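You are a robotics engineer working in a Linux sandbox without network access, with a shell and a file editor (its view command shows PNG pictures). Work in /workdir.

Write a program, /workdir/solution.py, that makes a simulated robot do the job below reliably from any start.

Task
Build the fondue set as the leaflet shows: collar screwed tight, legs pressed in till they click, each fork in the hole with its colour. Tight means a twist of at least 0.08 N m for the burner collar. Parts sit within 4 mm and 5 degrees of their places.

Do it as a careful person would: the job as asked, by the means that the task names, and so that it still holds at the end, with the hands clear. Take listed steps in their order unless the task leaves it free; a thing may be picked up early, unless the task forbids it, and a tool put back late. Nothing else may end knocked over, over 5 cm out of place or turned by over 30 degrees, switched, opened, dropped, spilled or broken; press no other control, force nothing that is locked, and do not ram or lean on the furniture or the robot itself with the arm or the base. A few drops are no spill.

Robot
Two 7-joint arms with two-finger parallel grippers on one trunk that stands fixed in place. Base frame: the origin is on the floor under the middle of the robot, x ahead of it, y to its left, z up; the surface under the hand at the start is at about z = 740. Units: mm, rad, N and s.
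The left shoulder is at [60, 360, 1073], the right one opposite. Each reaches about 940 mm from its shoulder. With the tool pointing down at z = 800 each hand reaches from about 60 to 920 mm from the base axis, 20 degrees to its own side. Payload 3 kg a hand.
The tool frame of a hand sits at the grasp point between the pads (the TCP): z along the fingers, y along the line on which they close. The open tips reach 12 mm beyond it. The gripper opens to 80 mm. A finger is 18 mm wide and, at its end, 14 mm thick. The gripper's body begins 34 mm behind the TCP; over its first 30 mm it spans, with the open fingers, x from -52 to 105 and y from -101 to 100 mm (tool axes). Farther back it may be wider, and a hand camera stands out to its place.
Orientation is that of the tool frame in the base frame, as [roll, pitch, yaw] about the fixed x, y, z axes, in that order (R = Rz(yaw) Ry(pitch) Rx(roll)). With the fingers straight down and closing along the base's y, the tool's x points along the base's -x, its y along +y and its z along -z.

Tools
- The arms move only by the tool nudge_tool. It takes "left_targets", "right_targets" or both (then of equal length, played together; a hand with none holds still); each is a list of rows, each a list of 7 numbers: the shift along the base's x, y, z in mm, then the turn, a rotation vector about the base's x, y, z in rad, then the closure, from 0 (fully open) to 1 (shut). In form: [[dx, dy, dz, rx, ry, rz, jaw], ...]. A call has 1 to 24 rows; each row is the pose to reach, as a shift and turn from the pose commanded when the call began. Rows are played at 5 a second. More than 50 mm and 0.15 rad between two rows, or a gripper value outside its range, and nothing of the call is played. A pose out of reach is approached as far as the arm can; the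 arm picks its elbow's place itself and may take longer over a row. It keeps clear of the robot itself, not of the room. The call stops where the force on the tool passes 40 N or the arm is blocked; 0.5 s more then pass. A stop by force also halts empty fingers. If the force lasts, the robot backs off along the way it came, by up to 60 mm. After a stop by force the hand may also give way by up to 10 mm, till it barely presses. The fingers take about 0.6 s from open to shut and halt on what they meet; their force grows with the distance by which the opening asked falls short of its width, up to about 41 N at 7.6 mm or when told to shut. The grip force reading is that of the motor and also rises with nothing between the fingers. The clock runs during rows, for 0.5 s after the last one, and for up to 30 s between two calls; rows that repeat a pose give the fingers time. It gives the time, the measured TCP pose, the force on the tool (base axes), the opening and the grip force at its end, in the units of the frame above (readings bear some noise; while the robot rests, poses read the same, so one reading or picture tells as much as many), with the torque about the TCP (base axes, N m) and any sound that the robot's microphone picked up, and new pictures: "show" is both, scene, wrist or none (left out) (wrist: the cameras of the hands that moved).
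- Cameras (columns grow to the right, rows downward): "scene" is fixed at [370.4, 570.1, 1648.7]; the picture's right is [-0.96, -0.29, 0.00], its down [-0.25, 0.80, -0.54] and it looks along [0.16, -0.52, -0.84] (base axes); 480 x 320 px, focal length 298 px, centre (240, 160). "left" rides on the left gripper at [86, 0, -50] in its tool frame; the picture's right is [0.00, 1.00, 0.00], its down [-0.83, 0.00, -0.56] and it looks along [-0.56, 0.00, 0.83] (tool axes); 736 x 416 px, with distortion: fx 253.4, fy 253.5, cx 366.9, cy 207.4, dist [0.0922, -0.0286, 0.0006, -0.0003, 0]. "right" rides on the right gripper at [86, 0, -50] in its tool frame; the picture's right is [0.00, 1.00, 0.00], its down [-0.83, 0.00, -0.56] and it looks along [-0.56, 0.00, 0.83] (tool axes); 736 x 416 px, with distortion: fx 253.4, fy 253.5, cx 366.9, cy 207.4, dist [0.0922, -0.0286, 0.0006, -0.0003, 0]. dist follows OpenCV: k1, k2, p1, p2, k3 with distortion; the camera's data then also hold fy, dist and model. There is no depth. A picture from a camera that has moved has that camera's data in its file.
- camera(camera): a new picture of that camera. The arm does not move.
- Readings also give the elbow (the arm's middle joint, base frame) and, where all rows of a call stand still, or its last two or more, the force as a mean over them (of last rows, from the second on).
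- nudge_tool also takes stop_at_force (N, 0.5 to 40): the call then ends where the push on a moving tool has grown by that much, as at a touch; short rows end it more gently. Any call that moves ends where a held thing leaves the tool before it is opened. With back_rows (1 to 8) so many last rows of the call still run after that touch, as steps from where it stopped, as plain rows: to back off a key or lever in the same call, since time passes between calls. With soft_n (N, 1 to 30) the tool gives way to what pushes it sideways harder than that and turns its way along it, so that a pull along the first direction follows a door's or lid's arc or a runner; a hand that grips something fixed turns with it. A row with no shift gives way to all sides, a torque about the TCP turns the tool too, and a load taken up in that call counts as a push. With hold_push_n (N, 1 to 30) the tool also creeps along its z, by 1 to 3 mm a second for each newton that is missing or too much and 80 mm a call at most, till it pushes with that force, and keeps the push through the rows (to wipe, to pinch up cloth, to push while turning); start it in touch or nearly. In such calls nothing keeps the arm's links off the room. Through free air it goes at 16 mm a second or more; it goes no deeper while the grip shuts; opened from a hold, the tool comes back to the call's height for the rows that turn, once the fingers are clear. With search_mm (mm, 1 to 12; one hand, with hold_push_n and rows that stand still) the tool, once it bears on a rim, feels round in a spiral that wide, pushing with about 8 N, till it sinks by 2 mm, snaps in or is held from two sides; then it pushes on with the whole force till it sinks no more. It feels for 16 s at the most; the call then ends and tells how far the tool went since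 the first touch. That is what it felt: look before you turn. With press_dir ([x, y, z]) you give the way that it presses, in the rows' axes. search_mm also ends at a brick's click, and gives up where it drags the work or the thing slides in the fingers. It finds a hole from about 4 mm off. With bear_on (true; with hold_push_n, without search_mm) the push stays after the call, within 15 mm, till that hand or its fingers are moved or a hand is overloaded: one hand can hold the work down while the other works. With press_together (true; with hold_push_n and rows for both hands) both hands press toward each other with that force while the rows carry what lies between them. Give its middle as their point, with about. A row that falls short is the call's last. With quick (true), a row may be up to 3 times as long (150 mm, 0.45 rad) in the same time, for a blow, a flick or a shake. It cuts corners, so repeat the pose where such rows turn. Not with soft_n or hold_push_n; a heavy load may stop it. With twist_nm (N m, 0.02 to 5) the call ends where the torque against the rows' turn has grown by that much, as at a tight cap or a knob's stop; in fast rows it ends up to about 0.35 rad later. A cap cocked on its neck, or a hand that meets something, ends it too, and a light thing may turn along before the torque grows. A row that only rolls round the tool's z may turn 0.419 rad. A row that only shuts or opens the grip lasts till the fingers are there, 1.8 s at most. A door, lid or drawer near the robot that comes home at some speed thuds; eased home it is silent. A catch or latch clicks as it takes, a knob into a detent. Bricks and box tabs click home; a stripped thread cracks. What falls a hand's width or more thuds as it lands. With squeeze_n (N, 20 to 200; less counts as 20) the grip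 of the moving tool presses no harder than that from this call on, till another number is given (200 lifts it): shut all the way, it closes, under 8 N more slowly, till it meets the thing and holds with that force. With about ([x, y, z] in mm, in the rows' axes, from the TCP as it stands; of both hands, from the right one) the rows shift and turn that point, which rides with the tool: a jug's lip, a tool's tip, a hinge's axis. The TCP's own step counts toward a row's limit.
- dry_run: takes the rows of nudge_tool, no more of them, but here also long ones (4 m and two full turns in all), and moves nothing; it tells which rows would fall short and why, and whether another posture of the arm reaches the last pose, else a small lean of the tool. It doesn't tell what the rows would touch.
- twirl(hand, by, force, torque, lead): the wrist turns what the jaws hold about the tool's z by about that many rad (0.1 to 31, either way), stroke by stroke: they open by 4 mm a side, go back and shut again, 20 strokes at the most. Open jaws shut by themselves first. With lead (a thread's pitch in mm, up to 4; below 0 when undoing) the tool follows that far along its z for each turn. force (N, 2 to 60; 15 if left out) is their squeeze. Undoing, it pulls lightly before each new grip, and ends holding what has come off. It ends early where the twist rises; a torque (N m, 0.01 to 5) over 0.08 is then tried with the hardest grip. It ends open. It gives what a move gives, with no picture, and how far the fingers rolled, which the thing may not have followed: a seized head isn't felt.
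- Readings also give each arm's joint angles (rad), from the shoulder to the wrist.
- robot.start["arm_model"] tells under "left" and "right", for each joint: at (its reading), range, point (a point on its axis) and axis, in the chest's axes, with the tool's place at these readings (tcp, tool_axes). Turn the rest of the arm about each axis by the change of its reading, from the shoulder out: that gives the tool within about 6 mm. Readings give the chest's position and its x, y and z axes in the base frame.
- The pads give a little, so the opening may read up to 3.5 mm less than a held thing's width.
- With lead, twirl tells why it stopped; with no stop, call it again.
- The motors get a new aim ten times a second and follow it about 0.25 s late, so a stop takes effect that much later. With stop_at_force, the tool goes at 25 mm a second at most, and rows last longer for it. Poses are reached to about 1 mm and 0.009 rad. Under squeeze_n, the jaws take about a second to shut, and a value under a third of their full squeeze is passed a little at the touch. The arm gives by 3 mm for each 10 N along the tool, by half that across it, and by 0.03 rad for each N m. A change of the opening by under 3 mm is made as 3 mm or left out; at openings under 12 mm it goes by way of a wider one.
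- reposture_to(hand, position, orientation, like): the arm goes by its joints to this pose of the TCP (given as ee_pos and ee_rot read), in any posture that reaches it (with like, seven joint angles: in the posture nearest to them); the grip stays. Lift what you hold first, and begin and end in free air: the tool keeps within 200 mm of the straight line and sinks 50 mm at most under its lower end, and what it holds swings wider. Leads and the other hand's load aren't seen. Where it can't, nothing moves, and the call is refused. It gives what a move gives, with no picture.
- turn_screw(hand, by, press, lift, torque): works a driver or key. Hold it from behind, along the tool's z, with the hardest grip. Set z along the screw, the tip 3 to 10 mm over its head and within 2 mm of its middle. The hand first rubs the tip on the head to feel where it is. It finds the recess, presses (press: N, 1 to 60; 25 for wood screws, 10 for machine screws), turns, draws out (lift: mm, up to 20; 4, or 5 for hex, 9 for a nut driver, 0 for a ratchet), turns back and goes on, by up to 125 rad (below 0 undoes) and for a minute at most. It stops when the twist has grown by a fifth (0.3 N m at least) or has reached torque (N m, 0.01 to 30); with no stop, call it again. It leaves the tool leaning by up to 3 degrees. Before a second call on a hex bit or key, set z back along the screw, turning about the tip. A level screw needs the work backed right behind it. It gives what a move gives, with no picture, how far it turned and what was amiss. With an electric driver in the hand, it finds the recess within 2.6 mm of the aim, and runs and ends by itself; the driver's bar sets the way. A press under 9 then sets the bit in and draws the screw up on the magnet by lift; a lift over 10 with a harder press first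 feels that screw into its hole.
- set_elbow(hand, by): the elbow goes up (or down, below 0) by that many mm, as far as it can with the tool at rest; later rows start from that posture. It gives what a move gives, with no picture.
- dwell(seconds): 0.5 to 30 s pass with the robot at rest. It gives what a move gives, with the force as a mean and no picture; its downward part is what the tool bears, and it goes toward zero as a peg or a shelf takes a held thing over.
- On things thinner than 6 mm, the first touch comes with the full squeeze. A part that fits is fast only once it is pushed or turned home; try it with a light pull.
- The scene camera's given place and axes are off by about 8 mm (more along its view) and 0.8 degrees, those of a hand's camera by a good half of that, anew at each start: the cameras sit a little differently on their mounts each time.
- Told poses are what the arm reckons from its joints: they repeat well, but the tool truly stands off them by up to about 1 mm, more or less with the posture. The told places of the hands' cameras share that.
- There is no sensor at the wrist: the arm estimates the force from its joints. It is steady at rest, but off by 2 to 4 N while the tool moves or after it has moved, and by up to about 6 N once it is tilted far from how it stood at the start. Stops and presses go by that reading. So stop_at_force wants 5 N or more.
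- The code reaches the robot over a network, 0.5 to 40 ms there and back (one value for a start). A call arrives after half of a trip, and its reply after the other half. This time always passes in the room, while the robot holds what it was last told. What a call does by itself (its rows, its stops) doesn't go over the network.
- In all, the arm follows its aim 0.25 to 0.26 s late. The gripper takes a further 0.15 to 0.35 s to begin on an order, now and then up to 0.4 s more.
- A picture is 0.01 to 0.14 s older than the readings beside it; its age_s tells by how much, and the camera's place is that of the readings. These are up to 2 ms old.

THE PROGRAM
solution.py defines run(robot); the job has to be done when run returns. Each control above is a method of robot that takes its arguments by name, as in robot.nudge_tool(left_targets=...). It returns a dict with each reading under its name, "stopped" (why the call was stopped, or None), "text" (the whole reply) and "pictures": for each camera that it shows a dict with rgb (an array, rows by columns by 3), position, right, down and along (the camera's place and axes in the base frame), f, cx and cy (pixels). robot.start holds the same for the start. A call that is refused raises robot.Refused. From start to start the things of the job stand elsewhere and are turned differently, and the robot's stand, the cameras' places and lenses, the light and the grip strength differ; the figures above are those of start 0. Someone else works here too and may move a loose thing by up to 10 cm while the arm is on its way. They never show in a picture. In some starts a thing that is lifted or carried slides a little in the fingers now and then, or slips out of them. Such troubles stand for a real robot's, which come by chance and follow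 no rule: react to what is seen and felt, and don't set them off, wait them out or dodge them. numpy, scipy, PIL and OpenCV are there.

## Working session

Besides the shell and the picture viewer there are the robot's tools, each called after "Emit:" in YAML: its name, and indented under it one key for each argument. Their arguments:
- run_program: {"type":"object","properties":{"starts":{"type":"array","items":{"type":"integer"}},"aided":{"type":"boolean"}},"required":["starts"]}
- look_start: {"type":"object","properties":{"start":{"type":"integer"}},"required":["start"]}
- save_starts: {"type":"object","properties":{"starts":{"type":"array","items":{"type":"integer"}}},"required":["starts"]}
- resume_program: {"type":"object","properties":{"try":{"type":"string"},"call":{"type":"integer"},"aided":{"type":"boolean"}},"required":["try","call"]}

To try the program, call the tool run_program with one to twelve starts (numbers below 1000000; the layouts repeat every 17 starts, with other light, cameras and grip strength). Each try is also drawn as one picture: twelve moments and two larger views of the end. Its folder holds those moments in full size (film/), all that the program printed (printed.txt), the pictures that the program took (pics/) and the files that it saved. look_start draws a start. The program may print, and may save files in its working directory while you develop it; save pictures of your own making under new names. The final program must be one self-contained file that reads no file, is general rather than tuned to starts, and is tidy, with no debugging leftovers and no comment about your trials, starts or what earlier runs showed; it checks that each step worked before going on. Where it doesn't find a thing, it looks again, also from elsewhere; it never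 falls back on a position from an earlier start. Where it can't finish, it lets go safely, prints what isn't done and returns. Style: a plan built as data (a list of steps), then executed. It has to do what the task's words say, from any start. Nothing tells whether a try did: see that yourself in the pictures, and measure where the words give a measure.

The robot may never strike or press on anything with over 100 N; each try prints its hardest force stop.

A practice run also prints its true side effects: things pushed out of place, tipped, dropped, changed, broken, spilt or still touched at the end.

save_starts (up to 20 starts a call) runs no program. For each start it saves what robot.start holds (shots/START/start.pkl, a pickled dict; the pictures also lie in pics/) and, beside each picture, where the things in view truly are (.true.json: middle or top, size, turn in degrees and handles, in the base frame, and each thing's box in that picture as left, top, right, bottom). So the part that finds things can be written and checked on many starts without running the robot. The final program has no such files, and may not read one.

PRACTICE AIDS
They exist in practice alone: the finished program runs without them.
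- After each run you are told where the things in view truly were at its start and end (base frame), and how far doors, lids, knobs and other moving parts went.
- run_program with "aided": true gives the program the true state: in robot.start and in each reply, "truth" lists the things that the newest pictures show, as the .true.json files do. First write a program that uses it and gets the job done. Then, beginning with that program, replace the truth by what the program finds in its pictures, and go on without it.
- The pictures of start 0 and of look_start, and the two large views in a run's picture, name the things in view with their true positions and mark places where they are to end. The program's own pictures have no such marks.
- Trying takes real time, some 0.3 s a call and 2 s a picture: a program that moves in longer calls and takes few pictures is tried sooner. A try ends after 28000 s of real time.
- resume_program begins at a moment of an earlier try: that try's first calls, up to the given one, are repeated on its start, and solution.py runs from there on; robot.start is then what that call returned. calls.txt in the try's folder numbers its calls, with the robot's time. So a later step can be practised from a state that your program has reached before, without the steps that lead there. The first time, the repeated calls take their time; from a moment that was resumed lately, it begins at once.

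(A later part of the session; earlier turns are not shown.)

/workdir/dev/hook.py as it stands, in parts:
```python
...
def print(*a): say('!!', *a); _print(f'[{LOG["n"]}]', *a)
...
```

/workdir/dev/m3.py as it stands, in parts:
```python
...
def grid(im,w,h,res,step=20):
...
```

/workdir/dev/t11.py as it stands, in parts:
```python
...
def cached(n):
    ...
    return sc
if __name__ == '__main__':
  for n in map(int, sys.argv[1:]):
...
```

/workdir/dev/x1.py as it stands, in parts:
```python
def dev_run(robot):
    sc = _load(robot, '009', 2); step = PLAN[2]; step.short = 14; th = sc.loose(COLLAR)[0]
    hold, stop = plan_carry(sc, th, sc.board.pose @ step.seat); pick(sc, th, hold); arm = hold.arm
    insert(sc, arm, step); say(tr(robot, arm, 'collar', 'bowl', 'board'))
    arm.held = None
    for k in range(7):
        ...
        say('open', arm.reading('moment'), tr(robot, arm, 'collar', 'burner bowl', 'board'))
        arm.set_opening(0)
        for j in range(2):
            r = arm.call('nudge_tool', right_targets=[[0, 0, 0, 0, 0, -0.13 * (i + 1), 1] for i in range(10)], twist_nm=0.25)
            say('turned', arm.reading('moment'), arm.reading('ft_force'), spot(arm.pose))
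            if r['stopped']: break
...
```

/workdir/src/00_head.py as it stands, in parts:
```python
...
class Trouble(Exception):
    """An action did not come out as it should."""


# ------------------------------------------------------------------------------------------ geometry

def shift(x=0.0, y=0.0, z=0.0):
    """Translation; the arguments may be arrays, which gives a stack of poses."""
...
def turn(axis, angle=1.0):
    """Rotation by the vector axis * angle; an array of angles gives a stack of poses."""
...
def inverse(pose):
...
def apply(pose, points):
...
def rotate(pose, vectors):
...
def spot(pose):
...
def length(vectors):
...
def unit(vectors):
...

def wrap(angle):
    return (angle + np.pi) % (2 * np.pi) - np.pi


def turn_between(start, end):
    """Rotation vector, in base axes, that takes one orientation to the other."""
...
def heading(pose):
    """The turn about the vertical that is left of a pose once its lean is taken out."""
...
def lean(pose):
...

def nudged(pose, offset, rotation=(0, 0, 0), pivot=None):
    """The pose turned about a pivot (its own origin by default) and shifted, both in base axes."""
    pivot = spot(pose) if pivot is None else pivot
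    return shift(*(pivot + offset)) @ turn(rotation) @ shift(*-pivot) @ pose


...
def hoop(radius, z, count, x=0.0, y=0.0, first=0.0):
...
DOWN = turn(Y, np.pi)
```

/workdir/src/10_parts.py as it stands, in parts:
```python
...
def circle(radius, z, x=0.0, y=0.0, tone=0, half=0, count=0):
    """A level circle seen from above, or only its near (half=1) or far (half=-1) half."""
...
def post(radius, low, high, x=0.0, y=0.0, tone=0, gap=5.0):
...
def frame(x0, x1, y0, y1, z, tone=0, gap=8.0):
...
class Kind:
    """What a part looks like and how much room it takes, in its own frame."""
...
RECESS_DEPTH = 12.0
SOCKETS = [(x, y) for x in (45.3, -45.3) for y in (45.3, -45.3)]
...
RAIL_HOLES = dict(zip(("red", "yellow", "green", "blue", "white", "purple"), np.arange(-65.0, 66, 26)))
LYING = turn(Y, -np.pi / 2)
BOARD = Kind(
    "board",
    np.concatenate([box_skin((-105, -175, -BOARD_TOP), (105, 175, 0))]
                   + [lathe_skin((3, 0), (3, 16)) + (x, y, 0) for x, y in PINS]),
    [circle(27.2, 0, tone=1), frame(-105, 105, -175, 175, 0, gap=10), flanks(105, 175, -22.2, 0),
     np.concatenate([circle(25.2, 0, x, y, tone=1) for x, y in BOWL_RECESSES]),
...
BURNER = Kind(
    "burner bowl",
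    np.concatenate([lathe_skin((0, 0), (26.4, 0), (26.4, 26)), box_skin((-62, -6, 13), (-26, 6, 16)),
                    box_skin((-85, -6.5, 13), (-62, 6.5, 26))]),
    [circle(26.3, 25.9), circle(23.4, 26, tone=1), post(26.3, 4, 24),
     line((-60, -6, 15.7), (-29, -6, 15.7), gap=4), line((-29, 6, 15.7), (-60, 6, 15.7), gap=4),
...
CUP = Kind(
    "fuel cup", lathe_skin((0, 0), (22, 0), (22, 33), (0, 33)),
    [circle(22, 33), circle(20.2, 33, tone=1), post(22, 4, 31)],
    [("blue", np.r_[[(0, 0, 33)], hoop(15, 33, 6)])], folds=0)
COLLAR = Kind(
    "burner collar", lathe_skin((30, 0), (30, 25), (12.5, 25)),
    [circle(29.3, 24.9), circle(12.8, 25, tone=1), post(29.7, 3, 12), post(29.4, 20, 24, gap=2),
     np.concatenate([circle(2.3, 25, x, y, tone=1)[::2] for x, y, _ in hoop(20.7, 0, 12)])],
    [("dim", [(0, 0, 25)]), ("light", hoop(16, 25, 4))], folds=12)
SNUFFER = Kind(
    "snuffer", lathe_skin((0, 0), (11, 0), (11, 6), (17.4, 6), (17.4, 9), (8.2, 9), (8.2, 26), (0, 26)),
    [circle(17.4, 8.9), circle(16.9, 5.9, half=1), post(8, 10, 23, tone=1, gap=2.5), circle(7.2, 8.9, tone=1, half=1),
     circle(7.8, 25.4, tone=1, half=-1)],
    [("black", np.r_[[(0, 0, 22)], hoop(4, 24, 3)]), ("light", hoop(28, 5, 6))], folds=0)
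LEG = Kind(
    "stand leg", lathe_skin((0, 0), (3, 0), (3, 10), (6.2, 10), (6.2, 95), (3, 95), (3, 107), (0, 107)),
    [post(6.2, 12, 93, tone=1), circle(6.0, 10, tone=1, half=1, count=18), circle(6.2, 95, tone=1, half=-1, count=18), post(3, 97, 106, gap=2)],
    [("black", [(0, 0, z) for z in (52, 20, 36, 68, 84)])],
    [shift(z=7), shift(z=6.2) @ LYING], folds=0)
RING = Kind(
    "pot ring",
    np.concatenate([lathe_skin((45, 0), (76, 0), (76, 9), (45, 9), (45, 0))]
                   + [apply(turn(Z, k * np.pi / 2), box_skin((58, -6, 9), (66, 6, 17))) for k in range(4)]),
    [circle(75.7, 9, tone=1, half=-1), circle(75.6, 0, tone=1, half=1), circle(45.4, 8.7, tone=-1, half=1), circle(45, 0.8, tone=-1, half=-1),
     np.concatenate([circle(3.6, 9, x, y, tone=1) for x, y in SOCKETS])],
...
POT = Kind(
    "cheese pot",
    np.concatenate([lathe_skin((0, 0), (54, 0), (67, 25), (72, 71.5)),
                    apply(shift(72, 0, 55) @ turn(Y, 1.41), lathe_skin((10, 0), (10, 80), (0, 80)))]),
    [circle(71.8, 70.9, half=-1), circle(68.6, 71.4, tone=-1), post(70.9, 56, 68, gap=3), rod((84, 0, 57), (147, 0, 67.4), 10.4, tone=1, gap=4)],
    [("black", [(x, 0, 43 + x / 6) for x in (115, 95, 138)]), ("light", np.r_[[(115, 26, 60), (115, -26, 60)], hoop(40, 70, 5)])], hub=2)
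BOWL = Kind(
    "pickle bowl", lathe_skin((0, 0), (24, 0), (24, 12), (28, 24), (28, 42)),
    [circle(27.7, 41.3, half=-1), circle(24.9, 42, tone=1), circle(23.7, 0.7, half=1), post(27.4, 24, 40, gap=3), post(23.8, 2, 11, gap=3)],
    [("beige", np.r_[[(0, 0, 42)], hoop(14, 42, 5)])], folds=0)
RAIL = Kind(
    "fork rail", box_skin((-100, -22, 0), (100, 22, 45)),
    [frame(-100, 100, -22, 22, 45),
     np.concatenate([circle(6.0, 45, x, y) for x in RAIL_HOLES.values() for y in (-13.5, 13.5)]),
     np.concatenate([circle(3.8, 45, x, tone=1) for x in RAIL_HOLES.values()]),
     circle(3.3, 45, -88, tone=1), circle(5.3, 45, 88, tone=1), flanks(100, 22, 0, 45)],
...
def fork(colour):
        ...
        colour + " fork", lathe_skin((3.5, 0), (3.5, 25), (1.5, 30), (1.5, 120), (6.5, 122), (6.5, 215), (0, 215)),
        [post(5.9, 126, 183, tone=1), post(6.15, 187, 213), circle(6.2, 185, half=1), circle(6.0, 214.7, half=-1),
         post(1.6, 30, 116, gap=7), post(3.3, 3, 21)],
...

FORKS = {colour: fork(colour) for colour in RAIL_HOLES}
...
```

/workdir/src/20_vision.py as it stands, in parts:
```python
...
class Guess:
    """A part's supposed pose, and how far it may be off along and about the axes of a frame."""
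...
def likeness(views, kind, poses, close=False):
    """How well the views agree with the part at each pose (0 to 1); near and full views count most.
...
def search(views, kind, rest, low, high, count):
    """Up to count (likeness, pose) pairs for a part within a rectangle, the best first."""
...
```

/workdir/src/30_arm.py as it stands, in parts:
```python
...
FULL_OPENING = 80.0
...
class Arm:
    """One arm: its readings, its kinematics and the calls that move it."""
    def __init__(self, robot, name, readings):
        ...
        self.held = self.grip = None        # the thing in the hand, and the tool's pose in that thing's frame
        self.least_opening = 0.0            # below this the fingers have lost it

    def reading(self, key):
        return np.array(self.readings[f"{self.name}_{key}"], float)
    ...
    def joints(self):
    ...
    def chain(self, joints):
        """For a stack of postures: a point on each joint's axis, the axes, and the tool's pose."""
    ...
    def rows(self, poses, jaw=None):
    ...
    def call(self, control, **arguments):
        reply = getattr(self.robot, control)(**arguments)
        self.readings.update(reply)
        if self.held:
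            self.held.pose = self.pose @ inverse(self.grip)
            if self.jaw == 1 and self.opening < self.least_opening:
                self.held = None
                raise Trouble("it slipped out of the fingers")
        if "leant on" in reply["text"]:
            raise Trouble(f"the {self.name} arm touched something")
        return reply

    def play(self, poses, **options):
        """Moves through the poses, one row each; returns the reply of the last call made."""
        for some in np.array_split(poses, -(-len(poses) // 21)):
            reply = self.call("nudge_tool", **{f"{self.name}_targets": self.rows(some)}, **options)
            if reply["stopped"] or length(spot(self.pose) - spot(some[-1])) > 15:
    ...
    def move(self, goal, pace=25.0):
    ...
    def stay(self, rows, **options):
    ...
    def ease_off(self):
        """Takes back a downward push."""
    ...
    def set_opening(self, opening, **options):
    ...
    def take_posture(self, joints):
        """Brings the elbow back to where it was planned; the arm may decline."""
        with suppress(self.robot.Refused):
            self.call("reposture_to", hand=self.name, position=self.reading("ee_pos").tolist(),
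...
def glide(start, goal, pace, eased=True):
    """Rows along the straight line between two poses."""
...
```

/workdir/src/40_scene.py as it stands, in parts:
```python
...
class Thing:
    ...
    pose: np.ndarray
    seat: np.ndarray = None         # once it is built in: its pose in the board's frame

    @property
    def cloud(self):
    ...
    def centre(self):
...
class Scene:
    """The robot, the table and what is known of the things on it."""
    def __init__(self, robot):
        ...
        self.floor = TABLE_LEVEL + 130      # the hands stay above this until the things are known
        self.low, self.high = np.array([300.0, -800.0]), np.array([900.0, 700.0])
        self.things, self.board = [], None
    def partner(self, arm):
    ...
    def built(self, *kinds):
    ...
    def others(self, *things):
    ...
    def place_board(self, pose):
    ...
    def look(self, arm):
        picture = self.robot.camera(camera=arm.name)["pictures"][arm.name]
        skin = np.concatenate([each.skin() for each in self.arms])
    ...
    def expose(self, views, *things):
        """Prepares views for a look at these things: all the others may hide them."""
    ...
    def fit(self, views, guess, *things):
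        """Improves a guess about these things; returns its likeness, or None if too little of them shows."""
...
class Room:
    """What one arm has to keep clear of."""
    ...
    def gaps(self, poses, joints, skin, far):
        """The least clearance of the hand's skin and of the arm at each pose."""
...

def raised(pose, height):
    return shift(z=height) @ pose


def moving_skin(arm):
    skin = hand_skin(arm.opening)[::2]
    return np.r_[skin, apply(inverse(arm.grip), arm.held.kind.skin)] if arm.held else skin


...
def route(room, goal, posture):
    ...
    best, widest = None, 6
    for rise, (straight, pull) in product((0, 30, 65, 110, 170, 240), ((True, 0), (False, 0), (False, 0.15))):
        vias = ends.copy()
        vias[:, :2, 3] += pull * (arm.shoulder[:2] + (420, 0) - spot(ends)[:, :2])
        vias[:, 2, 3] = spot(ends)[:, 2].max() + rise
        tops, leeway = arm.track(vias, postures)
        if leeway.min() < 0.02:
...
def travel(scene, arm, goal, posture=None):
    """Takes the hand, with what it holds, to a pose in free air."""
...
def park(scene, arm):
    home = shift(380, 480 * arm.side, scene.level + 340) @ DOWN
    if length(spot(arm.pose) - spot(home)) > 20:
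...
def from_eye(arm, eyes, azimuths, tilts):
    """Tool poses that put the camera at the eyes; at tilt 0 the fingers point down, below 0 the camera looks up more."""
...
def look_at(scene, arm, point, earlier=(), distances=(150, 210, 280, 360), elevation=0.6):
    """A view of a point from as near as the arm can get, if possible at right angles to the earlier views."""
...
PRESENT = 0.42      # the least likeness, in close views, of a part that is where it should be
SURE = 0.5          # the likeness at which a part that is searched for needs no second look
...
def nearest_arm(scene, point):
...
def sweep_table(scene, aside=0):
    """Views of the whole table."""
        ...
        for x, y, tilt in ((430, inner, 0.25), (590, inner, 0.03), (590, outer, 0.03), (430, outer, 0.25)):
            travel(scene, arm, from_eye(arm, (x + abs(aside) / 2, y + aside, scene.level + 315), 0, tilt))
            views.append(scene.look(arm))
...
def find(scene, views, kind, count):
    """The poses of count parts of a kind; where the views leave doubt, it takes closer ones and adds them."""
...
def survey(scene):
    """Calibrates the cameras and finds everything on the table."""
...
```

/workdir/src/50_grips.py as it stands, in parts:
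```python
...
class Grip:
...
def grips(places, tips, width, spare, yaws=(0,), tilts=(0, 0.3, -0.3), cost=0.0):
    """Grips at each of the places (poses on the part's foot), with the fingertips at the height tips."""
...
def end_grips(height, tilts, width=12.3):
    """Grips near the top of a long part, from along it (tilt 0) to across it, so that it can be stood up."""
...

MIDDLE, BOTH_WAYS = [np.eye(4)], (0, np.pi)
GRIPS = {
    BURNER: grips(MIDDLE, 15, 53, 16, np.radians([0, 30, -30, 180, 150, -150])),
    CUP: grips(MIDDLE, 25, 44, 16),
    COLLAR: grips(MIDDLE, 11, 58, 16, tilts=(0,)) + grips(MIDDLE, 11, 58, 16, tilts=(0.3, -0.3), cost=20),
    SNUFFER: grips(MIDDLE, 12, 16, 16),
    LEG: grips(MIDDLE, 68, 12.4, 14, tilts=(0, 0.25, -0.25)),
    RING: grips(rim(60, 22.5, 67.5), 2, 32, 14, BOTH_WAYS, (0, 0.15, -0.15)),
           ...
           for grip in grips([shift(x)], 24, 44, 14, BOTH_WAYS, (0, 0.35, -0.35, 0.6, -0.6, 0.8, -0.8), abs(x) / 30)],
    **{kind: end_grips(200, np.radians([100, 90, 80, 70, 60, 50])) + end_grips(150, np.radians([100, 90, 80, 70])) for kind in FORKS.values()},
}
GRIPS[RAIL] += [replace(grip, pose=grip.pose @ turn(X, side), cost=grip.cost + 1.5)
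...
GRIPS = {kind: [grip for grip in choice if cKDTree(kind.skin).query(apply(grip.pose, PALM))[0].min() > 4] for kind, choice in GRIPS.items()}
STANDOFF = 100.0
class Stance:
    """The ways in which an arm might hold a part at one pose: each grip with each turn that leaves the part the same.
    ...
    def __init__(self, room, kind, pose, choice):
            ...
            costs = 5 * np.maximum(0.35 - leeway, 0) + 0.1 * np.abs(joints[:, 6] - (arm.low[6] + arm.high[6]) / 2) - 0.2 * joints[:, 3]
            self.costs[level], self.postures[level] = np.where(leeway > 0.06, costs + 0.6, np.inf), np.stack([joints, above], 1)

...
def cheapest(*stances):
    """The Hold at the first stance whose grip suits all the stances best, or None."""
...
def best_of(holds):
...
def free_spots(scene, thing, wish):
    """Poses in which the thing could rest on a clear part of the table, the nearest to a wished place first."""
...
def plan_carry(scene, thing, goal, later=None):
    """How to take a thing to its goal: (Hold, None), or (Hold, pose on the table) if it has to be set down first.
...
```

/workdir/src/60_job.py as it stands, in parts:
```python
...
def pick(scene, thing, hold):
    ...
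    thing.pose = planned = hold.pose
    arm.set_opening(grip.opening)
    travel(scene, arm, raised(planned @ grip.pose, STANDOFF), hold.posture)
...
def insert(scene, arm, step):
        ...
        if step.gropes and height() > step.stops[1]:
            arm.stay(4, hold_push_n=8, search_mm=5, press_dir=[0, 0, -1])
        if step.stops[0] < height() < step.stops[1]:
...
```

```bash
cd /workdir; cp -r src tmp/src_021; python3 - <<'E'
def sub(p, *pairs):
    s=open(p).read()
    for a,b in pairs:
        assert s.count(a)==1, (p, a, s.count(a))
        s=s.replace(a,b)
    open(p,'w').write(s)
sub('src/00_head.py', ('''def wrap(angle):
    return (angle + np.pi) % (2 * np.pi) - np.pi


''',''), ('''def nudged(pose, offset, rotation=(0, 0, 0), pivot=None):
    """The pose turned about a pivot (its own origin by default) and shifted, both in base axes."""
    pivot = spot(pose) if pivot is None else pivot
    return shift(*(pivot + offset)) @ turn(rotation) @ shift(*-pivot) @ pose
''','''def raised(pose, height):
    return shift(z=height) @ pose


def swung(pose, rotation, pivot):
    """The pose turned about a point by a rotation vector in base axes."""
    return shift(*pivot) @ turn(rotation) @ shift(*-pivot) @ pose
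'''))
sub('src/10_parts.py', ('circle(6.0, 214.7, half=-1)','circle(5.4, 214.6, half=-1)'), ('circle(6.2, 185, half=1)','circle(6.2, 185.1, half=1, count=14)'), ('post(5.9, 126, 183, tone=1)','post(6.0, 128, 183, tone=1)'))
sub('src/30_arm.py', ('''        self.least_opening = 0.0            # below this the fingers have lost it
''','''        self.least_opening = 0.0            # below this the fingers have lost it
        self.sounds = ""                    # heard since the thing was gripped
'''),
('''        reply = getattr(self.robot, control)(**arguments)
        self.readings.update(reply)
        if self.held:
            self.held.pose = self.pose @ inverse(self.grip)
            if self.jaw == 1 and self.opening < self.least_opening:
                self.held = None
''','''        try:
            reply = getattr(self.robot, control)(**arguments)
        except self.robot.Refused as refusal:
            raise Refusal(f"the {self.name} arm declined: {refusal}") from refusal
        self.readings.update(reply)
        self.sounds += str(reply.get("heard", ""))
        if self.held:
            self.held.pose = self.pose @ inverse(self.grip)
            if self.jaw == 1 and self.opening < self.least_opening:
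                self.held.lost, self.held = True, None
'''), ('with suppress(self.robot.Refused):','with suppress(Refusal):'))
sub('src/00_head.py', ('''    """An action did not come out as it should."""
''','''    """An action did not come out as it should."""


class Refusal(Trouble):
    """The robot did not take a call, and nothing moved."""
'''))
sub('src/40_scene.py', ('''    seat: np.ndarray = None         # once it is built in: its pose in the board's frame
''','''    seat: np.ndarray = None         # once it is built in: its pose in the board's frame
    lost: bool = False              # it has fallen or been moved, and pose is only where it last was
'''), ('''def raised(pose, height):
    return shift(z=height) @ pose


''',''),
('np.array([300.0, -800.0]), np.array([900.0, 700.0])','np.array([300.0, -690.0]), np.array([900.0, 700.0])'),
('''    for rise, (straight, pull) in product((0, 30, 65, 110, 170, 240), ((True, 0), (False, 0), (False, 0.15))):
        vias = ends.copy()
        vias[:, :2, 3] += pull * (arm.shoulder[:2] + (420, 0) - spot(ends)[:, :2])
        vias[:, 2, 3] = spot(ends)[:, 2].max() + rise
''','''    heights = spot(ends)[:, 2]
    sags = (1, 0.5, 0) if arm.held and np.ptp(heights) > 60 else (0,)
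    for rise, sag, (straight, pull) in product((0, 30, 65, 110, 170, 240), sags, ((True, 0), (False, 0), (False, 0.15))):
        vias = ends.copy()
        vias[:, :2, 3] += pull * (arm.shoulder[:2] + (420, 0) - spot(ends)[:, :2])
        vias[:, 2, 3] = heights.max() + rise + sag * (heights - heights.max())
'''),
('home = shift(380, 480 * arm.side, scene.level + 340) @ DOWN','home = shift(370, max(620 * arm.side, scene.low[1] + 190), scene.level + 360) @ DOWN'),
('''            travel(scene, arm, from_eye(arm, (x + abs(aside) / 2, y + aside, scene.level + 315), 0, tilt))''',
'''            eye = x + abs(aside) / 2, max(y + aside, scene.low[1] + 150), scene.level + 315
            travel(scene, arm, from_eye(arm, eye, 0, tilt))'''))
sub('src/50_grips.py', ('''MIDDLE, BOTH_WAYS =''','''def lying_grips(kind, height, radius, tips, tilts, cost):
    """Grips about a height of a round part that lies on its side on a top."""
    return [replace(grip, pose=inverse(shift(height, 0, radius) @ LYING) @ grip.pose)
            for grip in grips(MIDDLE, tips, 2 * radius, 14, BOTH_WAYS, tilts, cost)]


MIDDLE, BOTH_WAYS ='''.replace('kind, height','height')),
('''    LEG: grips(MIDDLE, 68, 12.4, 14, tilts=(0, 0.25, -0.25)),''','''    LEG: grips(MIDDLE, 68, 12.4, 14, tilts=(0, 0.25, -0.25)) + lying_grips(78, 6.2, 1.7, (0, 0.35, -0.35, 0.7, -0.7), 2),'''),
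('''end_grips(150, np.radians([100, 90, 80, 70])) for kind in FORKS.values()},''','''end_grips(150, np.radians([100, 90, 80, 70]))
       + lying_grips(160, 6.2, 1.7, (0, 0.3, -0.3, 0.6, -0.6), 2) for kind in FORKS.values()},'''),
('''            self.costs[level], self.postures''','''            costs += 0.003 * np.maximum(-arm.side * spot(tools)[:, 1] - 100, 0)
            self.costs[level], self.postures'''))
E
cat > src/60_skills.py <<'E'


# -------------------------------------------------------------------------------------------- skills

def track(scene, thing, views, mm=4.0, least=PRESENT):
    """Refits a thing near where it was; tells whether it may still be there."""
    guess = Guess(thing.kind, thing.pose, (mm, mm, 0.7, 0.005, 0.005, mm / thing.kind.radius))
    merit = scene.fit(views, guess, thing)
    if merit and merit > least:
        thing.pose = guess.best
    return merit is None or merit > least


def find_again(scene, thing):
    """Searches around the place where a thing was, then all over the table."""
    kind, point, views = thing.kind, np.r_[thing.centre[:2], scene.level + 20], []
    known = scene.things
    scene.things = scene.others(thing, *scene.built() * (thing is scene.board))
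    try:
        for attempt in range(4):
            reach = 170 if attempt < 3 else 2000
            views += sweep_table(scene) if attempt == 3 else [look_at(scene, nearest_arm(scene, point), point, views[-1:], (280, 340, 400), 1.1)]
            scene.expose(views)
            low, high = np.maximum(point[:2] - reach - kind.radius, scene.low), np.minimum(point[:2] + reach + kind.radius, scene.high)
            found = [each for rest in kind.rests for each in search(views, kind, shift(z=scene.level) @ rest, low, high, 1)]
            merit, pose = max(found, key=lambda each: each[0], default=(0, None))
            if merit > SURE - 0.04 * attempt:
                thing.pose, thing.lost = pose, False
                return
        raise Trouble(f"the {kind.name} cannot be found")
    finally:
        scene.things = known
        scene.place_board(scene.board.pose)


def gauge_grip(scene, arm, views):
    """Measures how the held thing lies in the fingers; it may have slid down or swung between them."""
    thing, tool = arm.held, arm.pose
    scene.expose(views, thing)
    drop, swing = (grid.ravel() for grid in np.meshgrid(np.arange(-6, 36, 1.5), np.arange(-16, 17) * 0.025))
    poses = tool @ shift(*np.outer(unit(-tool[2, :3] * (1, 0, 1)), drop)) @ turn(Y, swing) @ inverse(arm.grip)
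    slid = poses[np.argmax(likeness(views, thing.kind, poses, close=True))]
    slack = np.array((2, 0.7, 2, 0.05, 0.04, 0.07) if arm.opening < 8 else (1.5, 0.5, 1.5, 0.012, 0.025, 0.012))
    kept = Guess(thing.kind, thing.pose, slack * (1 if arm.opening < 8 or len(views) > 1 else 0.3), frame=tool)
    moved = Guess(thing.kind, slid, slack, frame=tool)
    merits = [(scene.fit(views, guess, thing) or 0) - doubt for guess, doubt in ((kept, 0), (moved, 0.1))]
    if max(merits) > PRESENT - 0.05:
        thing.pose = (kept, moved)[np.argmax(merits)].best
        arm.grip = inverse(thing.pose) @ tool


def take_hold(scene, thing, hold):
    """Comes down on a thing, looking at it all the way, and grips it."""
    arm, grip = hold.arm, hold.grip
    park(scene, scene.partner(arm))
    thing.pose = planned = hold.pose
    arm.set_opening(grip.opening)
    travel(scene, arm, raised(planned @ grip.pose, STANDOFF), hold.posture)
    above, views = thing.cloud[:, 2].max() - spot(planned @ grip.pose)[2] + 24, []
    for height in (above, 0, 0):
        views = views[-1:] + [scene.look(arm)]
        there = track(scene, thing, views[-1:], least=PRESENT - 0.07 * thing.doubts)
        if not there or length(thing.centre - apply(planned, [thing.kind.middle])[0]) > 10:
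            thing.lost, thing.doubts = True, thing.doubts + 1
            raise Trouble("it is not where it was")
        track(scene, thing, views, 1.5)
        goal = raised(thing.pose @ grip.pose, height)
        if height:
            arm.move(goal)
        elif length(spot(goal) - spot(arm.pose)) > 1.5:
            over = raised(goal, spot(arm.pose)[2] - spot(goal)[2])
            if length(spot(over) - spot(arm.pose)) > 1.5:
                arm.move(over, 5)
            if arm.feel(goal):
                thing.lost = True
                raise Trouble("the fingers met something")
    arm.set_opening(0, squeeze_n=20 if thing.kind is CUP else 200)
    if not max(grip.width - 5, 1.5) < arm.opening < grip.width + 4:
        arm.set_opening(grip.opening)
        thing.lost = True
        raise Trouble("the fingers missed it")
    taken = inverse(thing.pose) @ arm.pose
    taken = taken @ shift(y=spot(inverse(taken) @ grip.pose)[1])
    arm.grip = swung(taken, np.cross(taken[:3, 1], unit(grip.pose[:3, 1] * (1, 1, 0))), spot(taken))
    arm.held, arm.least_opening, arm.sounds = thing, max(arm.opening - 8, 1.2), ""


def pick(scene, thing, hold):
    take_hold(scene, thing, hold)
    hold.arm.move(raised(hold.arm.pose, 35), 12)
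    gauge_grip(scene, hold.arm, [scene.look(hold.arm)])


def hold_at(scene, arm, goal):
    """How the arm can put the held thing at a goal as it lies in the fingers, or None."""
    room = Room(scene, arm, scene.others(arm.held), mind_partner=False)
    return cheapest(Stance(room, arm.held.kind, goal, [Grip(arm.grip, arm.opening, arm.opening + 10, 0)]))


def bring_over(scene, arm, goal, height):
    """Carries the held thing to a height above its goal; returns the goal, turned as suits the arm."""
    hold = hold_at(scene, arm, goal)
    if not hold:
        raise Trouble("it cannot be put there as it lies in the fingers")
    travel(scene, arm, raised(hold.pose @ arm.grip, height), hold.posture)
    gauge_grip(scene, arm, [scene.look(arm)])
    return hold.pose


def let_go(arm):
    """Opens the fingers a little and lifts them clear."""
    thing, arm.held = arm.held, None
    if arm.jaw == 1:
        arm.set_opening(arm.opening + (24 if thing.kind in FORKS.values() else 12))
    arm.move(raised(arm.pose, thing.cloud[:, 2].max() - spot(arm.pose)[2] + 60), 15)


def set_down(scene, arm, goal):
    """Puts the held thing on the table."""
    goal = bring_over(scene, arm, goal, 25)
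    arm.move(raised(goal @ arm.grip, 8))
    arm.feel(raised(goal @ arm.grip, -4), 6, 2)
    arm.held.pose = goal
    let_go(arm)


def put_aside(scene, arm):
    """Frees the hand: puts what it holds on the nearest clear part of the table that it can reach."""
    thing = arm.held
    spots = free_spots(scene, thing, thing.centre)
    goals = (goal for goal in spots[(np.arange(120) ** 1.5).astype(int) % len(spots)] if hold_at(scene, arm, goal))
    for _, goal in zip(range(3), goals):
        with suppress(Trouble):
            return set_down(scene, arm, goal)
        if not arm.held:
            return
    arm.feel(raised(arm.pose, scene.level - thing.cloud[:, 2].min() - 5), 6)
    thing.lost = True
    let_go(arm)


def regain(scene):
    """After a mishap: lifts the hands, finds what has been lost and puts down what is still held."""
    for arm in scene.arms:
        if Room(scene, arm, scene.others(arm.held)).gaps(arm.pose[None], arm.joints[None], moving_skin(arm), 20)[0] < 20:
            with suppress(Trouble):
                arm.move(raised(arm.pose, 60), 12)
    for thing in list(scene.things):
        if thing.lost:
            find_again(scene, thing)
    for arm in scene.arms:
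        if arm.held:
            put_aside(scene, arm)


def persist(scene, action, *arguments, attempts=7):
    """Does an action, with fresh attempts after mishaps."""
    for attempt in range(attempts):
        try:
            if attempt or any(thing.lost for thing in scene.things) or any(arm.held for arm in scene.arms):
                regain(scene)
            return action(scene, *arguments)
        except Trouble as trouble:
            print(f"mishap: {trouble}")
            if attempt == attempts - 1:
                raise
E
cat > src/70_job.py <<'E'


# ------------------------------------------------------------------------------------------ assembly

@dataclass(eq=False)
class Fitting:
    """Where a part belongs and how it gets there."""
    kind: Kind
    seat: np.ndarray                # the part's place in the board's frame
    entry: float                    # how far above that it is clear of what takes it
    base: tuple = (BOARD,)          # the parts on which it is lined up
    stops: tuple = (-4, 3)          # between which heights above its seat it comes to rest if it has gone in
    fasten: callable = None
    gropes: bool = True             # it may feel round for the way in
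    slender: bool = False           # its own hand's camera cannot see its lower end, and it leans in its hole

    def goal(self, scene):
        return scene.board.pose @ self.seat

    def done(self, scene):
        return any(length(spot(thing.seat) - spot(self.seat)) < 1 for thing in scene.built(self.kind))

    def miss(self, scene, pose):
        """How far a pose is from the seat: sideways, in height and in angle."""
        off, folds = inverse(self.goal(scene)) @ pose, self.kind.folds
        yaw = np.angle(np.exp(1j * folds * heading(off))) / folds if folds and not self.fasten else 0
        return length(spot(off)[:2]), spot(off)[2], np.hypot(lean(off), yaw)


def gauge_base(scene, fitting, views):
    """The board's pose as told by the parts on which the fitting builds."""
    board, parts = scene.board, scene.built(*fitting.base)
    edges = [np.c_[apply(part.seat, part.kind.edges[:, :3]), rotate(part.seat, part.kind.edges[:, 3:6]),
                   rotate(part.seat, part.kind.edges[:, 6:9]), part.kind.edges[:, 9:]] for part in parts]
    base = Kind("base", np.concatenate([apply(part.seat, part.kind.skin) for part in parts]), edges,
                [(colour, apply(part.seat, points)) for part in parts for colour, points in part.kind.swatches])
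    board_is_there = track(scene, board, views, 2)
    scene.place_board(board.pose)
    guess = Guess(base, board.pose, (1.5, 1.5, 0.7, 0.003, 0.003, 0.01))
    merit = scene.fit(views, guess, *parts)
    if not board_is_there and (merit or 0) < PRESENT - 0.1 - 0.1 * board.doubts:
        board.lost, board.doubts = True, board.doubts + 1
        raise Trouble("the board is not where it was")
    return guess.best if merit and merit > PRESENT - 0.1 else board.pose


def line_up(scene, arm, fitting, seat, helped):
    """Brings the held thing just over its seat, by eye; returns the seat's pose in the base frame."""
    thing, goal = arm.held, scene.board.pose @ seat
    for _ in range(3):
        arm.move(raised(goal @ arm.grip, fitting.entry + 7), 10)
        views = [scene.look(arm)]
        for _ in range(2 * helped):
            with suppress(Trouble):
                views.append(look_at(scene, scene.partner(arm), spot(thing.pose), views[1:]))
        gauge_grip(scene, arm, views)
        goal = gauge_base(scene, fitting, views) @ seat
        off = inverse(raised(goal, fitting.entry + 7)) @ thing.pose
        if length(spot(off)[:2]) < 2.5 and lean(off) < 0.03:
            break
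    return goal


def insert(scene, arm, fitting):
    """Lines the held thing up over its seat and lowers it by feel; returns the seat, turned as the thing is."""
    thing, (lowest, highest) = arm.held, fitting.stops
    seat = inverse(scene.board.pose) @ bring_over(scene, arm, fitting.goal(scene), fitting.entry + 45)

    def height():
        return spot(thing.pose)[2] - spot(goal)[2]

    for attempt in range(4):
        goal = line_up(scene, arm, fitting, seat, fitting.slender or attempt > 0)
        for x, y, _ in np.r_[[np.zeros(3)], hoop(1.0, 0, 5), hoop(1.9, 0, 8)][:14 if fitting.slender else 1]:
            arm.move(shift(x, y, fitting.entry + 4) @ goal @ arm.grip, 5)
            arm.feel(shift(x, y, -12) @ goal @ arm.grip, 7, 2.5)
            if fitting.gropes and height() > highest:
                arm.stay(4, hold_push_n=8, search_mm=5, press_dir=[0, 0, -1])
            if lowest < height() < highest:
                park(scene, scene.partner(arm))
                return seat
            arm.move(raised(arm.pose, max(fitting.entry + 4 - height(), 4)), 8)
    raise Trouble("it does not go in")


def screw_tight(arm):
    """Screws the collar down till the twist stops it twice running."""
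    collar, arm.held, stops = arm.held, None, 0
    try:
        for _ in range(5):
            reply = arm.call("twirl", hand=arm.name, by=22, force=20, torque=0.15, lead=3)
            stops = stops + 1 if "twist at the wrist rose" in reply["text"] else 0
            if stops == 2:
                return
        raise Trouble("it does not get tight")
    finally:
        arm.held, arm.jaw = collar, 1 - arm.opening / FULL_OPENING


def press_home(arm):
    """Presses a leg down till it clicks; without a click, a light pull tells whether it is fast."""
    def clicked():
        return "snap" in arm.sounds or "click" in arm.sounds

    arm.stay(8, hold_push_n=30, press_dir=[0, 0, -1])
    if not clicked():
        arm.feel(raised(arm.pose, -26), 38, 2)
    arm.ease_off()
    if not clicked():
        start = arm.pose
        fast = arm.feel(raised(start, 7), 6, 1)
        arm.feel(start, 6, 2)
        if not fast:
            raise Trouble("it does not click")


def lean_over(scene, arm):
    """Leans a fork toward the side on which its tines leave it the least play, so that it does not topple."""
    aside = arm.pose[:3, 1] * np.sign(arm.pose[:3, 1] @ scene.board.pose[:3, 1])
    arm.move(swung(arm.pose, 0.04 * np.cross(Z, aside), spot(arm.held.pose)), 3)


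def confirm(scene, arm, fitting, thing):
    """Checks by eye that a thing sits in its place; if in doubt, from more sides."""
    views = [scene.look(arm)]
    while True:
        guess = Guess(thing.kind, thing.pose, (2, 2, 2, 0.03, 0.03, 0.05))
        merit = scene.fit(views, guess, thing) or 0
        sideways, height, angle = fitting.miss(scene, guess.best)
        if merit > PRESENT and max(sideways, abs(height)) < 3 and angle < (0.13 if fitting.slender else 0.06):
            return
        if len(views) == 3:
            thing.pose, thing.seat, thing.lost = guess.best, None, merit < PRESENT
            raise Trouble("it does not sit right")
        views.append(look_at(scene, arm, thing.centre, views[1:], (200, 260, 330)))


def fetch(scene, thing, goal):
    """Takes a thing up with a grip that suits its goal, by way of the table if need be; returns the arm."""
    for _ in range(4):
        hold, stop = plan_carry(scene, thing, goal)
        pick(scene, thing, hold)
        if stop is None:
            return hold.arm
        set_down(scene, hold.arm, stop)
    raise Trouble("no grip suits its place")


def put_in(scene, fitting, thing):
    """Builds one thing in. What has to be fastened and stands in its place already is only gripped anew."""
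    if thing.seat is not None:
        return
    sideways, height, angle = fitting.miss(scene, thing.pose)
    if fitting.fasten and sideways < 3 and height < fitting.stops[1] and angle < 0.08:
        hold = best_of(cheapest(Stance(Room(scene, arm, scene.others(thing), False), thing.kind, thing.pose, GRIPS[thing.kind])) for arm in scene.arms)
        if not hold:
            raise Trouble("no hand can take it")
        take_hold(scene, thing, hold)
        arm, seat = hold.arm, fitting.seat
    else:
        arm = fetch(scene, thing, fitting.goal(scene))
        seat = insert(scene, arm, fitting)
    try:
        if fitting.fasten:
            if min(length(spot(grip.pose) - spot(arm.grip)) for grip in GRIPS[thing.kind] if not grip.cost) > 8:
                raise Trouble("it needs a better grip")
            fitting.fasten(arm)
        if fitting.slender:
            lean_over(scene, arm)
        thing.pose, thing.seat = scene.board.pose @ seat, seat
    finally:
        if arm.held:
            let_go(arm)
    if not fitting.fasten and not fitting.slender:
        confirm(scene, arm, fitting, thing)


def nearest(things, kind, goal):
    return min((thing for thing in things if thing.kind is kind and thing.seat is None), key=lambda thing: length(thing.centre - spot(goal)))


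def build_in(scene, fittings):
    """Builds in the parts of one step; one that fails is tried again after the others."""
    for last_turn in (len(fittings) == 1, True):
        for fitting in fittings:
            if not fitting.done(scene):
                with suppress(*[Trouble] * (not last_turn)):
                    persist(scene, put_in, fitting, nearest(scene.things, fitting.kind, fitting.goal(scene)))


def move_closer(scene, thing, goal, built):
    """Moves a thing to where it can still be fetched once the built things stand."""
    hold, stop = plan_carry(scene, thing, goal, built)
    if stop is not None:
        pick(scene, thing, hold)
        set_down(scene, hold.arm, stop)


def bring_near(scene, fittings):
    """Moves those parts of the coming steps to the front that the stand and the pot would bar the way to."""
    later = list(scene.things)
    for fitting in fittings:
        goal = fitting.goal(scene)
        thing = nearest(later, fitting.kind, goal)
        later.remove(thing)
        if fitting.kind in (BOWL, RAIL):
            with suppress(Trouble):
                persist(scene, move_closer, thing, goal, later, attempts=4)
        later.append(Thing(fitting.kind, goal, fitting.seat))


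# ---------------------------------------------------------------------------------------------- plan

@dataclass
class Step:
    title: str
    action: callable
    fittings: list = ()


LEGS = [Fitting(LEG, shift(x, y, -10), 10, stops=(-4, 7), fasten=press_home) for x, y in SOCKETS]
POT_RING = [Fitting(RING, shift(z=85), 12, (LEG,))]
CHEESE_POT = [Fitting(POT, shift(z=94) @ turn(Z, np.radians(-20)), 10, (RING,), (-9, 6))]
BOWLS = [Fitting(BOWL, shift(x, -135, -RECESS_DEPTH), 12) for x in (0, 66, -66)]
FORK_RAIL = [Fitting(RAIL, shift(y=145), 16)]

PLAN = [
    Step("find the parts", lambda scene, _: survey(scene)),
    Step("set the burner bowl into the board", build_in, [Fitting(BURNER, shift(z=-RECESS_DEPTH), 12)]),
    Step("put the fuel cup into the burner bowl", build_in, [Fitting(CUP, shift(z=-8), 22, (BURNER,))]),
    Step("screw the collar tight", build_in, [Fitting(COLLAR, shift(z=9.5), 16, (BURNER, CUP), (3, 9), screw_tight, gropes=False)]),
    Step("put the snuffer on", build_in, [Fitting(SNUFFER, shift(z=28.5), 7, (COLLAR,))]),
    Step("bring far parts within reach", bring_near, LEGS + POT_RING + CHEESE_POT + BOWLS + FORK_RAIL),
    Step("press the legs in", build_in, LEGS),
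    Step("lay the ring on the legs", build_in, POT_RING),
    Step("set the pot on the ring", build_in, CHEESE_POT),
    Step("set the pickle bowls into the board", build_in, BOWLS),
    Step("set the fork rail on its pins", build_in, FORK_RAIL),
    Step("stand each fork in the hole of its colour", build_in,
         [Fitting(FORKS[colour], shift(x, 145, 0), 45, (RAIL,), (-5, 5), gropes=False, slender=True) for colour, x in reversed(RAIL_HOLES.items())]),
]


def withdraw(scene):
    """Leaves the hands empty and clear of the work."""
    for action, arm in product((put_aside, park), scene.arms):
        if action is park or arm.held:
            with suppress(Trouble):
                action(scene, arm)


def run(robot):
    scene = Scene(robot)
    for index, step in enumerate(PLAN):
        try:
            step.action(scene, step.fittings)
        except Trouble as trouble:
            print(f"Stopped, because {trouble}. Not done:", "; ".join(step.title for step in PLAN[index:]))
            break
    else:
        print("The fondue set is built.")
    withdraw(scene)
E
rm src/60_job.py
python3 - <<'E'
p='/workdir/src/40_scene.py'; s=open(p).read()
s=s.replace('''and pose is only where it last was
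''','''and pose is only where it last was
    doubts: int = 0                 # how often a close look has failed to make it out
''')
open(p,'w').write(s)
E
cat > dev/fake.py <<'E'
# offline kinematic run of the whole plan on the true layouts
from t11 import *
import lib, traceback
class Kin:
    class Refused(Exception): pass
    def __init__(s, sc): s.sc = sc; s.start = sc.robot.start; s.rows = 0; s.width = 0
    def camera(s, camera): return {'pictures': {camera: dict(s.start['pictures'][camera], rgb=np.zeros((8, 8, 3)))}}
    def put(s, arm, pose, q):
        n = arm.name; return {n + '_ee_pos': spot(pose), n + '_ee_rot': Rotation.from_matrix(pose[:3, :3]).as_euler('xyz'), n + '_joint angles': q, 'stopped': None, 'text': ''}
    def nudge_tool(s, **k):
        arm = s.sc.arms['right_targets' in k]; rows = np.array(k[arm.name + '_targets']); assert len(rows) <= 24
        d = np.diff(np.r_[np.zeros((1, 7)), rows], axis=0); R = Rotation.from_rotvec(np.r_[np.zeros((1, 3)), rows[:, 3:6]])
        assert length(d[:, :3]).max() <= 50 and (R[1:] * R[:-1].inv()).magnitude().max() <= .15, (length(d[:, :3]).max(), (R[1:] * R[:-1].inv()).magnitude().max())
        q = arm.joints; p0 = arm.pose; s.rows += len(rows) + 2.5
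        for r in rows[np.unique(np.r_[np.arange(2, len(rows), 3), len(rows) - 1])]:
            P = turn(r[3:6]) @ p0; P[:3, 3] = spot(p0) + r[:3]
            q, l = arm.track(P[None], q[None], 5); q = q[0]
        if l[0] < -0.02: q, l = arm.track(P[None], q[None], 12); q = q[0]
        if l[0] < -0.02: q = np.clip(q, arm.low, arm.high); P = arm.chain(q[None])[2][0]
        out = s.put(arm, P, q); op = 80 * (1 - rows[-1, 6])
        out[arm.name + '_opening'] = (arm.opening if arm.held else s.width) if rows[-1, 6] == 1 else op
        if k.get('hold_push_n') == 30: out['heard'] = 'snap'
        return out
    def reposture_to(s, hand, position, orientation, like):
        arm = s.sc.arms[hand == 'right']; return s.put(arm, arm.pose, np.array(like))
    def twirl(s, hand, **k): return {'text': 'twist at the wrist rose', 'stopped': None, hand + '_opening': 70}
def feel(arm, goal, force=8, pace=4):
    arm.play(glide(arm.pose, raised(goal, {7: 12 + 5.5 * (arm.held is not None and arm.held.kind is COLLAR), 6: 4}.get(force, 0)), 10)); return force != 8
Arm.feel = feel; Scene.fit = lambda *a: .8; Scene.expose = lambda *a: None; lib.gauge_grip = lambda *a: None
def fa(sc, th): th.lost = False
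lib.find_again = fa
out = []
lib.print = lambda *a: out.append('[!! ' + ' '.join(map(str, a)).replace('mishap: ', '') + ']')
_th = lib.take_hold
def th(sc, thing, h):
    sc.robot.width = h.grip.width; k = thing.kind
    out.append(f'{k.name[:3] if k in FORKS.values() else k.name.split()[-1][:3]}{h.arm.name[0].upper()}{h.cost:.1f}' + (f'({np.degrees(np.arccos(-h.grip.pose[2,2])):.0f},{h.grip.pose[2,3]:.0f})' if k in FORKS.values() else ''))
    return _th(sc, thing, h)
lib.take_hold = th
_sd = lib.set_down
def sd(*a): out.append('>'); return _sd(*a)
lib.set_down = sd
_la = lib.look_at
def la(sc, arm, point, earlier=(), *a):
    try: v = _la(sc, arm, point, earlier, *a)
    except Trouble: out.append('[noview]'); raise
    s = point - spot(v.camera); d = length(s)
    ang = np.degrees(np.arccos(abs(unit(s[:2]) @ unit((point - spot(earlier[0].camera))[:2])))) if len(earlier) else 90
    if d > 220 or ang < 50: out.append(f'{{{d:.0f},{ang:.0f}}}')
    return v
lib.look_at = la
def make(n):
    sc = cached(n); sc.robot = Kin(sc)
    for a in sc.arms: a.robot = sc.robot
    return sc
if __name__ == '__main__':
    for n in map(int, sys.argv[1:]):
        sc = make(n); out.clear(); t0 = time.time()
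        try:
            for st in PLAN[1:]: st.action(sc, st.fittings)
            withdraw(sc)
        except Exception as e: out.append('FAILED ' + (str(e) if isinstance(e, Trouble) else traceback.format_exc()[-700:]))
        o = ' '.join(out); sys.stdout.write(f'{n}: {o[o.find("snu"):] if "!!" not in o[:o.find("snu")] else o} | {sc.robot.rows / 5:.0f}s sim {time.time() - t0:.0f}s\n'.replace('leg', '')); sys.stdout.flush()
E
cd dev; OMP_NUM_THREADS=1 timeout 500 python3 fake.py 0 3
```

```text
0: snuR0.5 bowL2.2 > L0.5 R0.5 L0.4 L0.4 rinR0.3 potR0.7 bowR0.8 bowR1.3 bowL1.2 raiL4.1 purL2.0(90,150) {280,90} {360,75} whiL2.6(90,200) {360,90} {360,15} bluL2.3(90,200) {280,90} {280,0} greL2.3(90,200) {360,90} {360,75} yelL1.0(80,151) {360,90} {360,90} redL1.1(90,150) {360,90} {360,75} | 824s sim 65s
3: snuR0.5 bowR1.0 > bowR1.1 > R0.4 R0.4 R0.4 R0.3 rinR0.4 potR0.9 bowR0.9 bowR1.1 bowR1.2 raiL4.2 purL1.9(50,203) {280,90} {360,90} whiL2.3(90,200) {360,90} {360,nan} bluL2.0(80,201) {360,90} {280,15} greL5.0(124,160) > greR2.5(90,160) {280,90} {360,60} yelL1.3(90,150) {360,90} {360,90} redL1.3(80,151) {360,90} {360,90} | 826s sim 72s/workdir/src/30_arm.py:125: UserWarning: Gimbal lock detected. Setting third angle to zero since it is not possible to uniquely determine all angles.
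  reply = getattr(self.robot, control)(**arguments)
/workdir/dev/fake.py:48: RuntimeWarning: invalid value encountered in arccos
  ang = np.degrees(np.arccos(abs(unit(s[:2]) @ unit((point - spot(earlier[0].camera))[:2])))) if len(earlier) else 90
```

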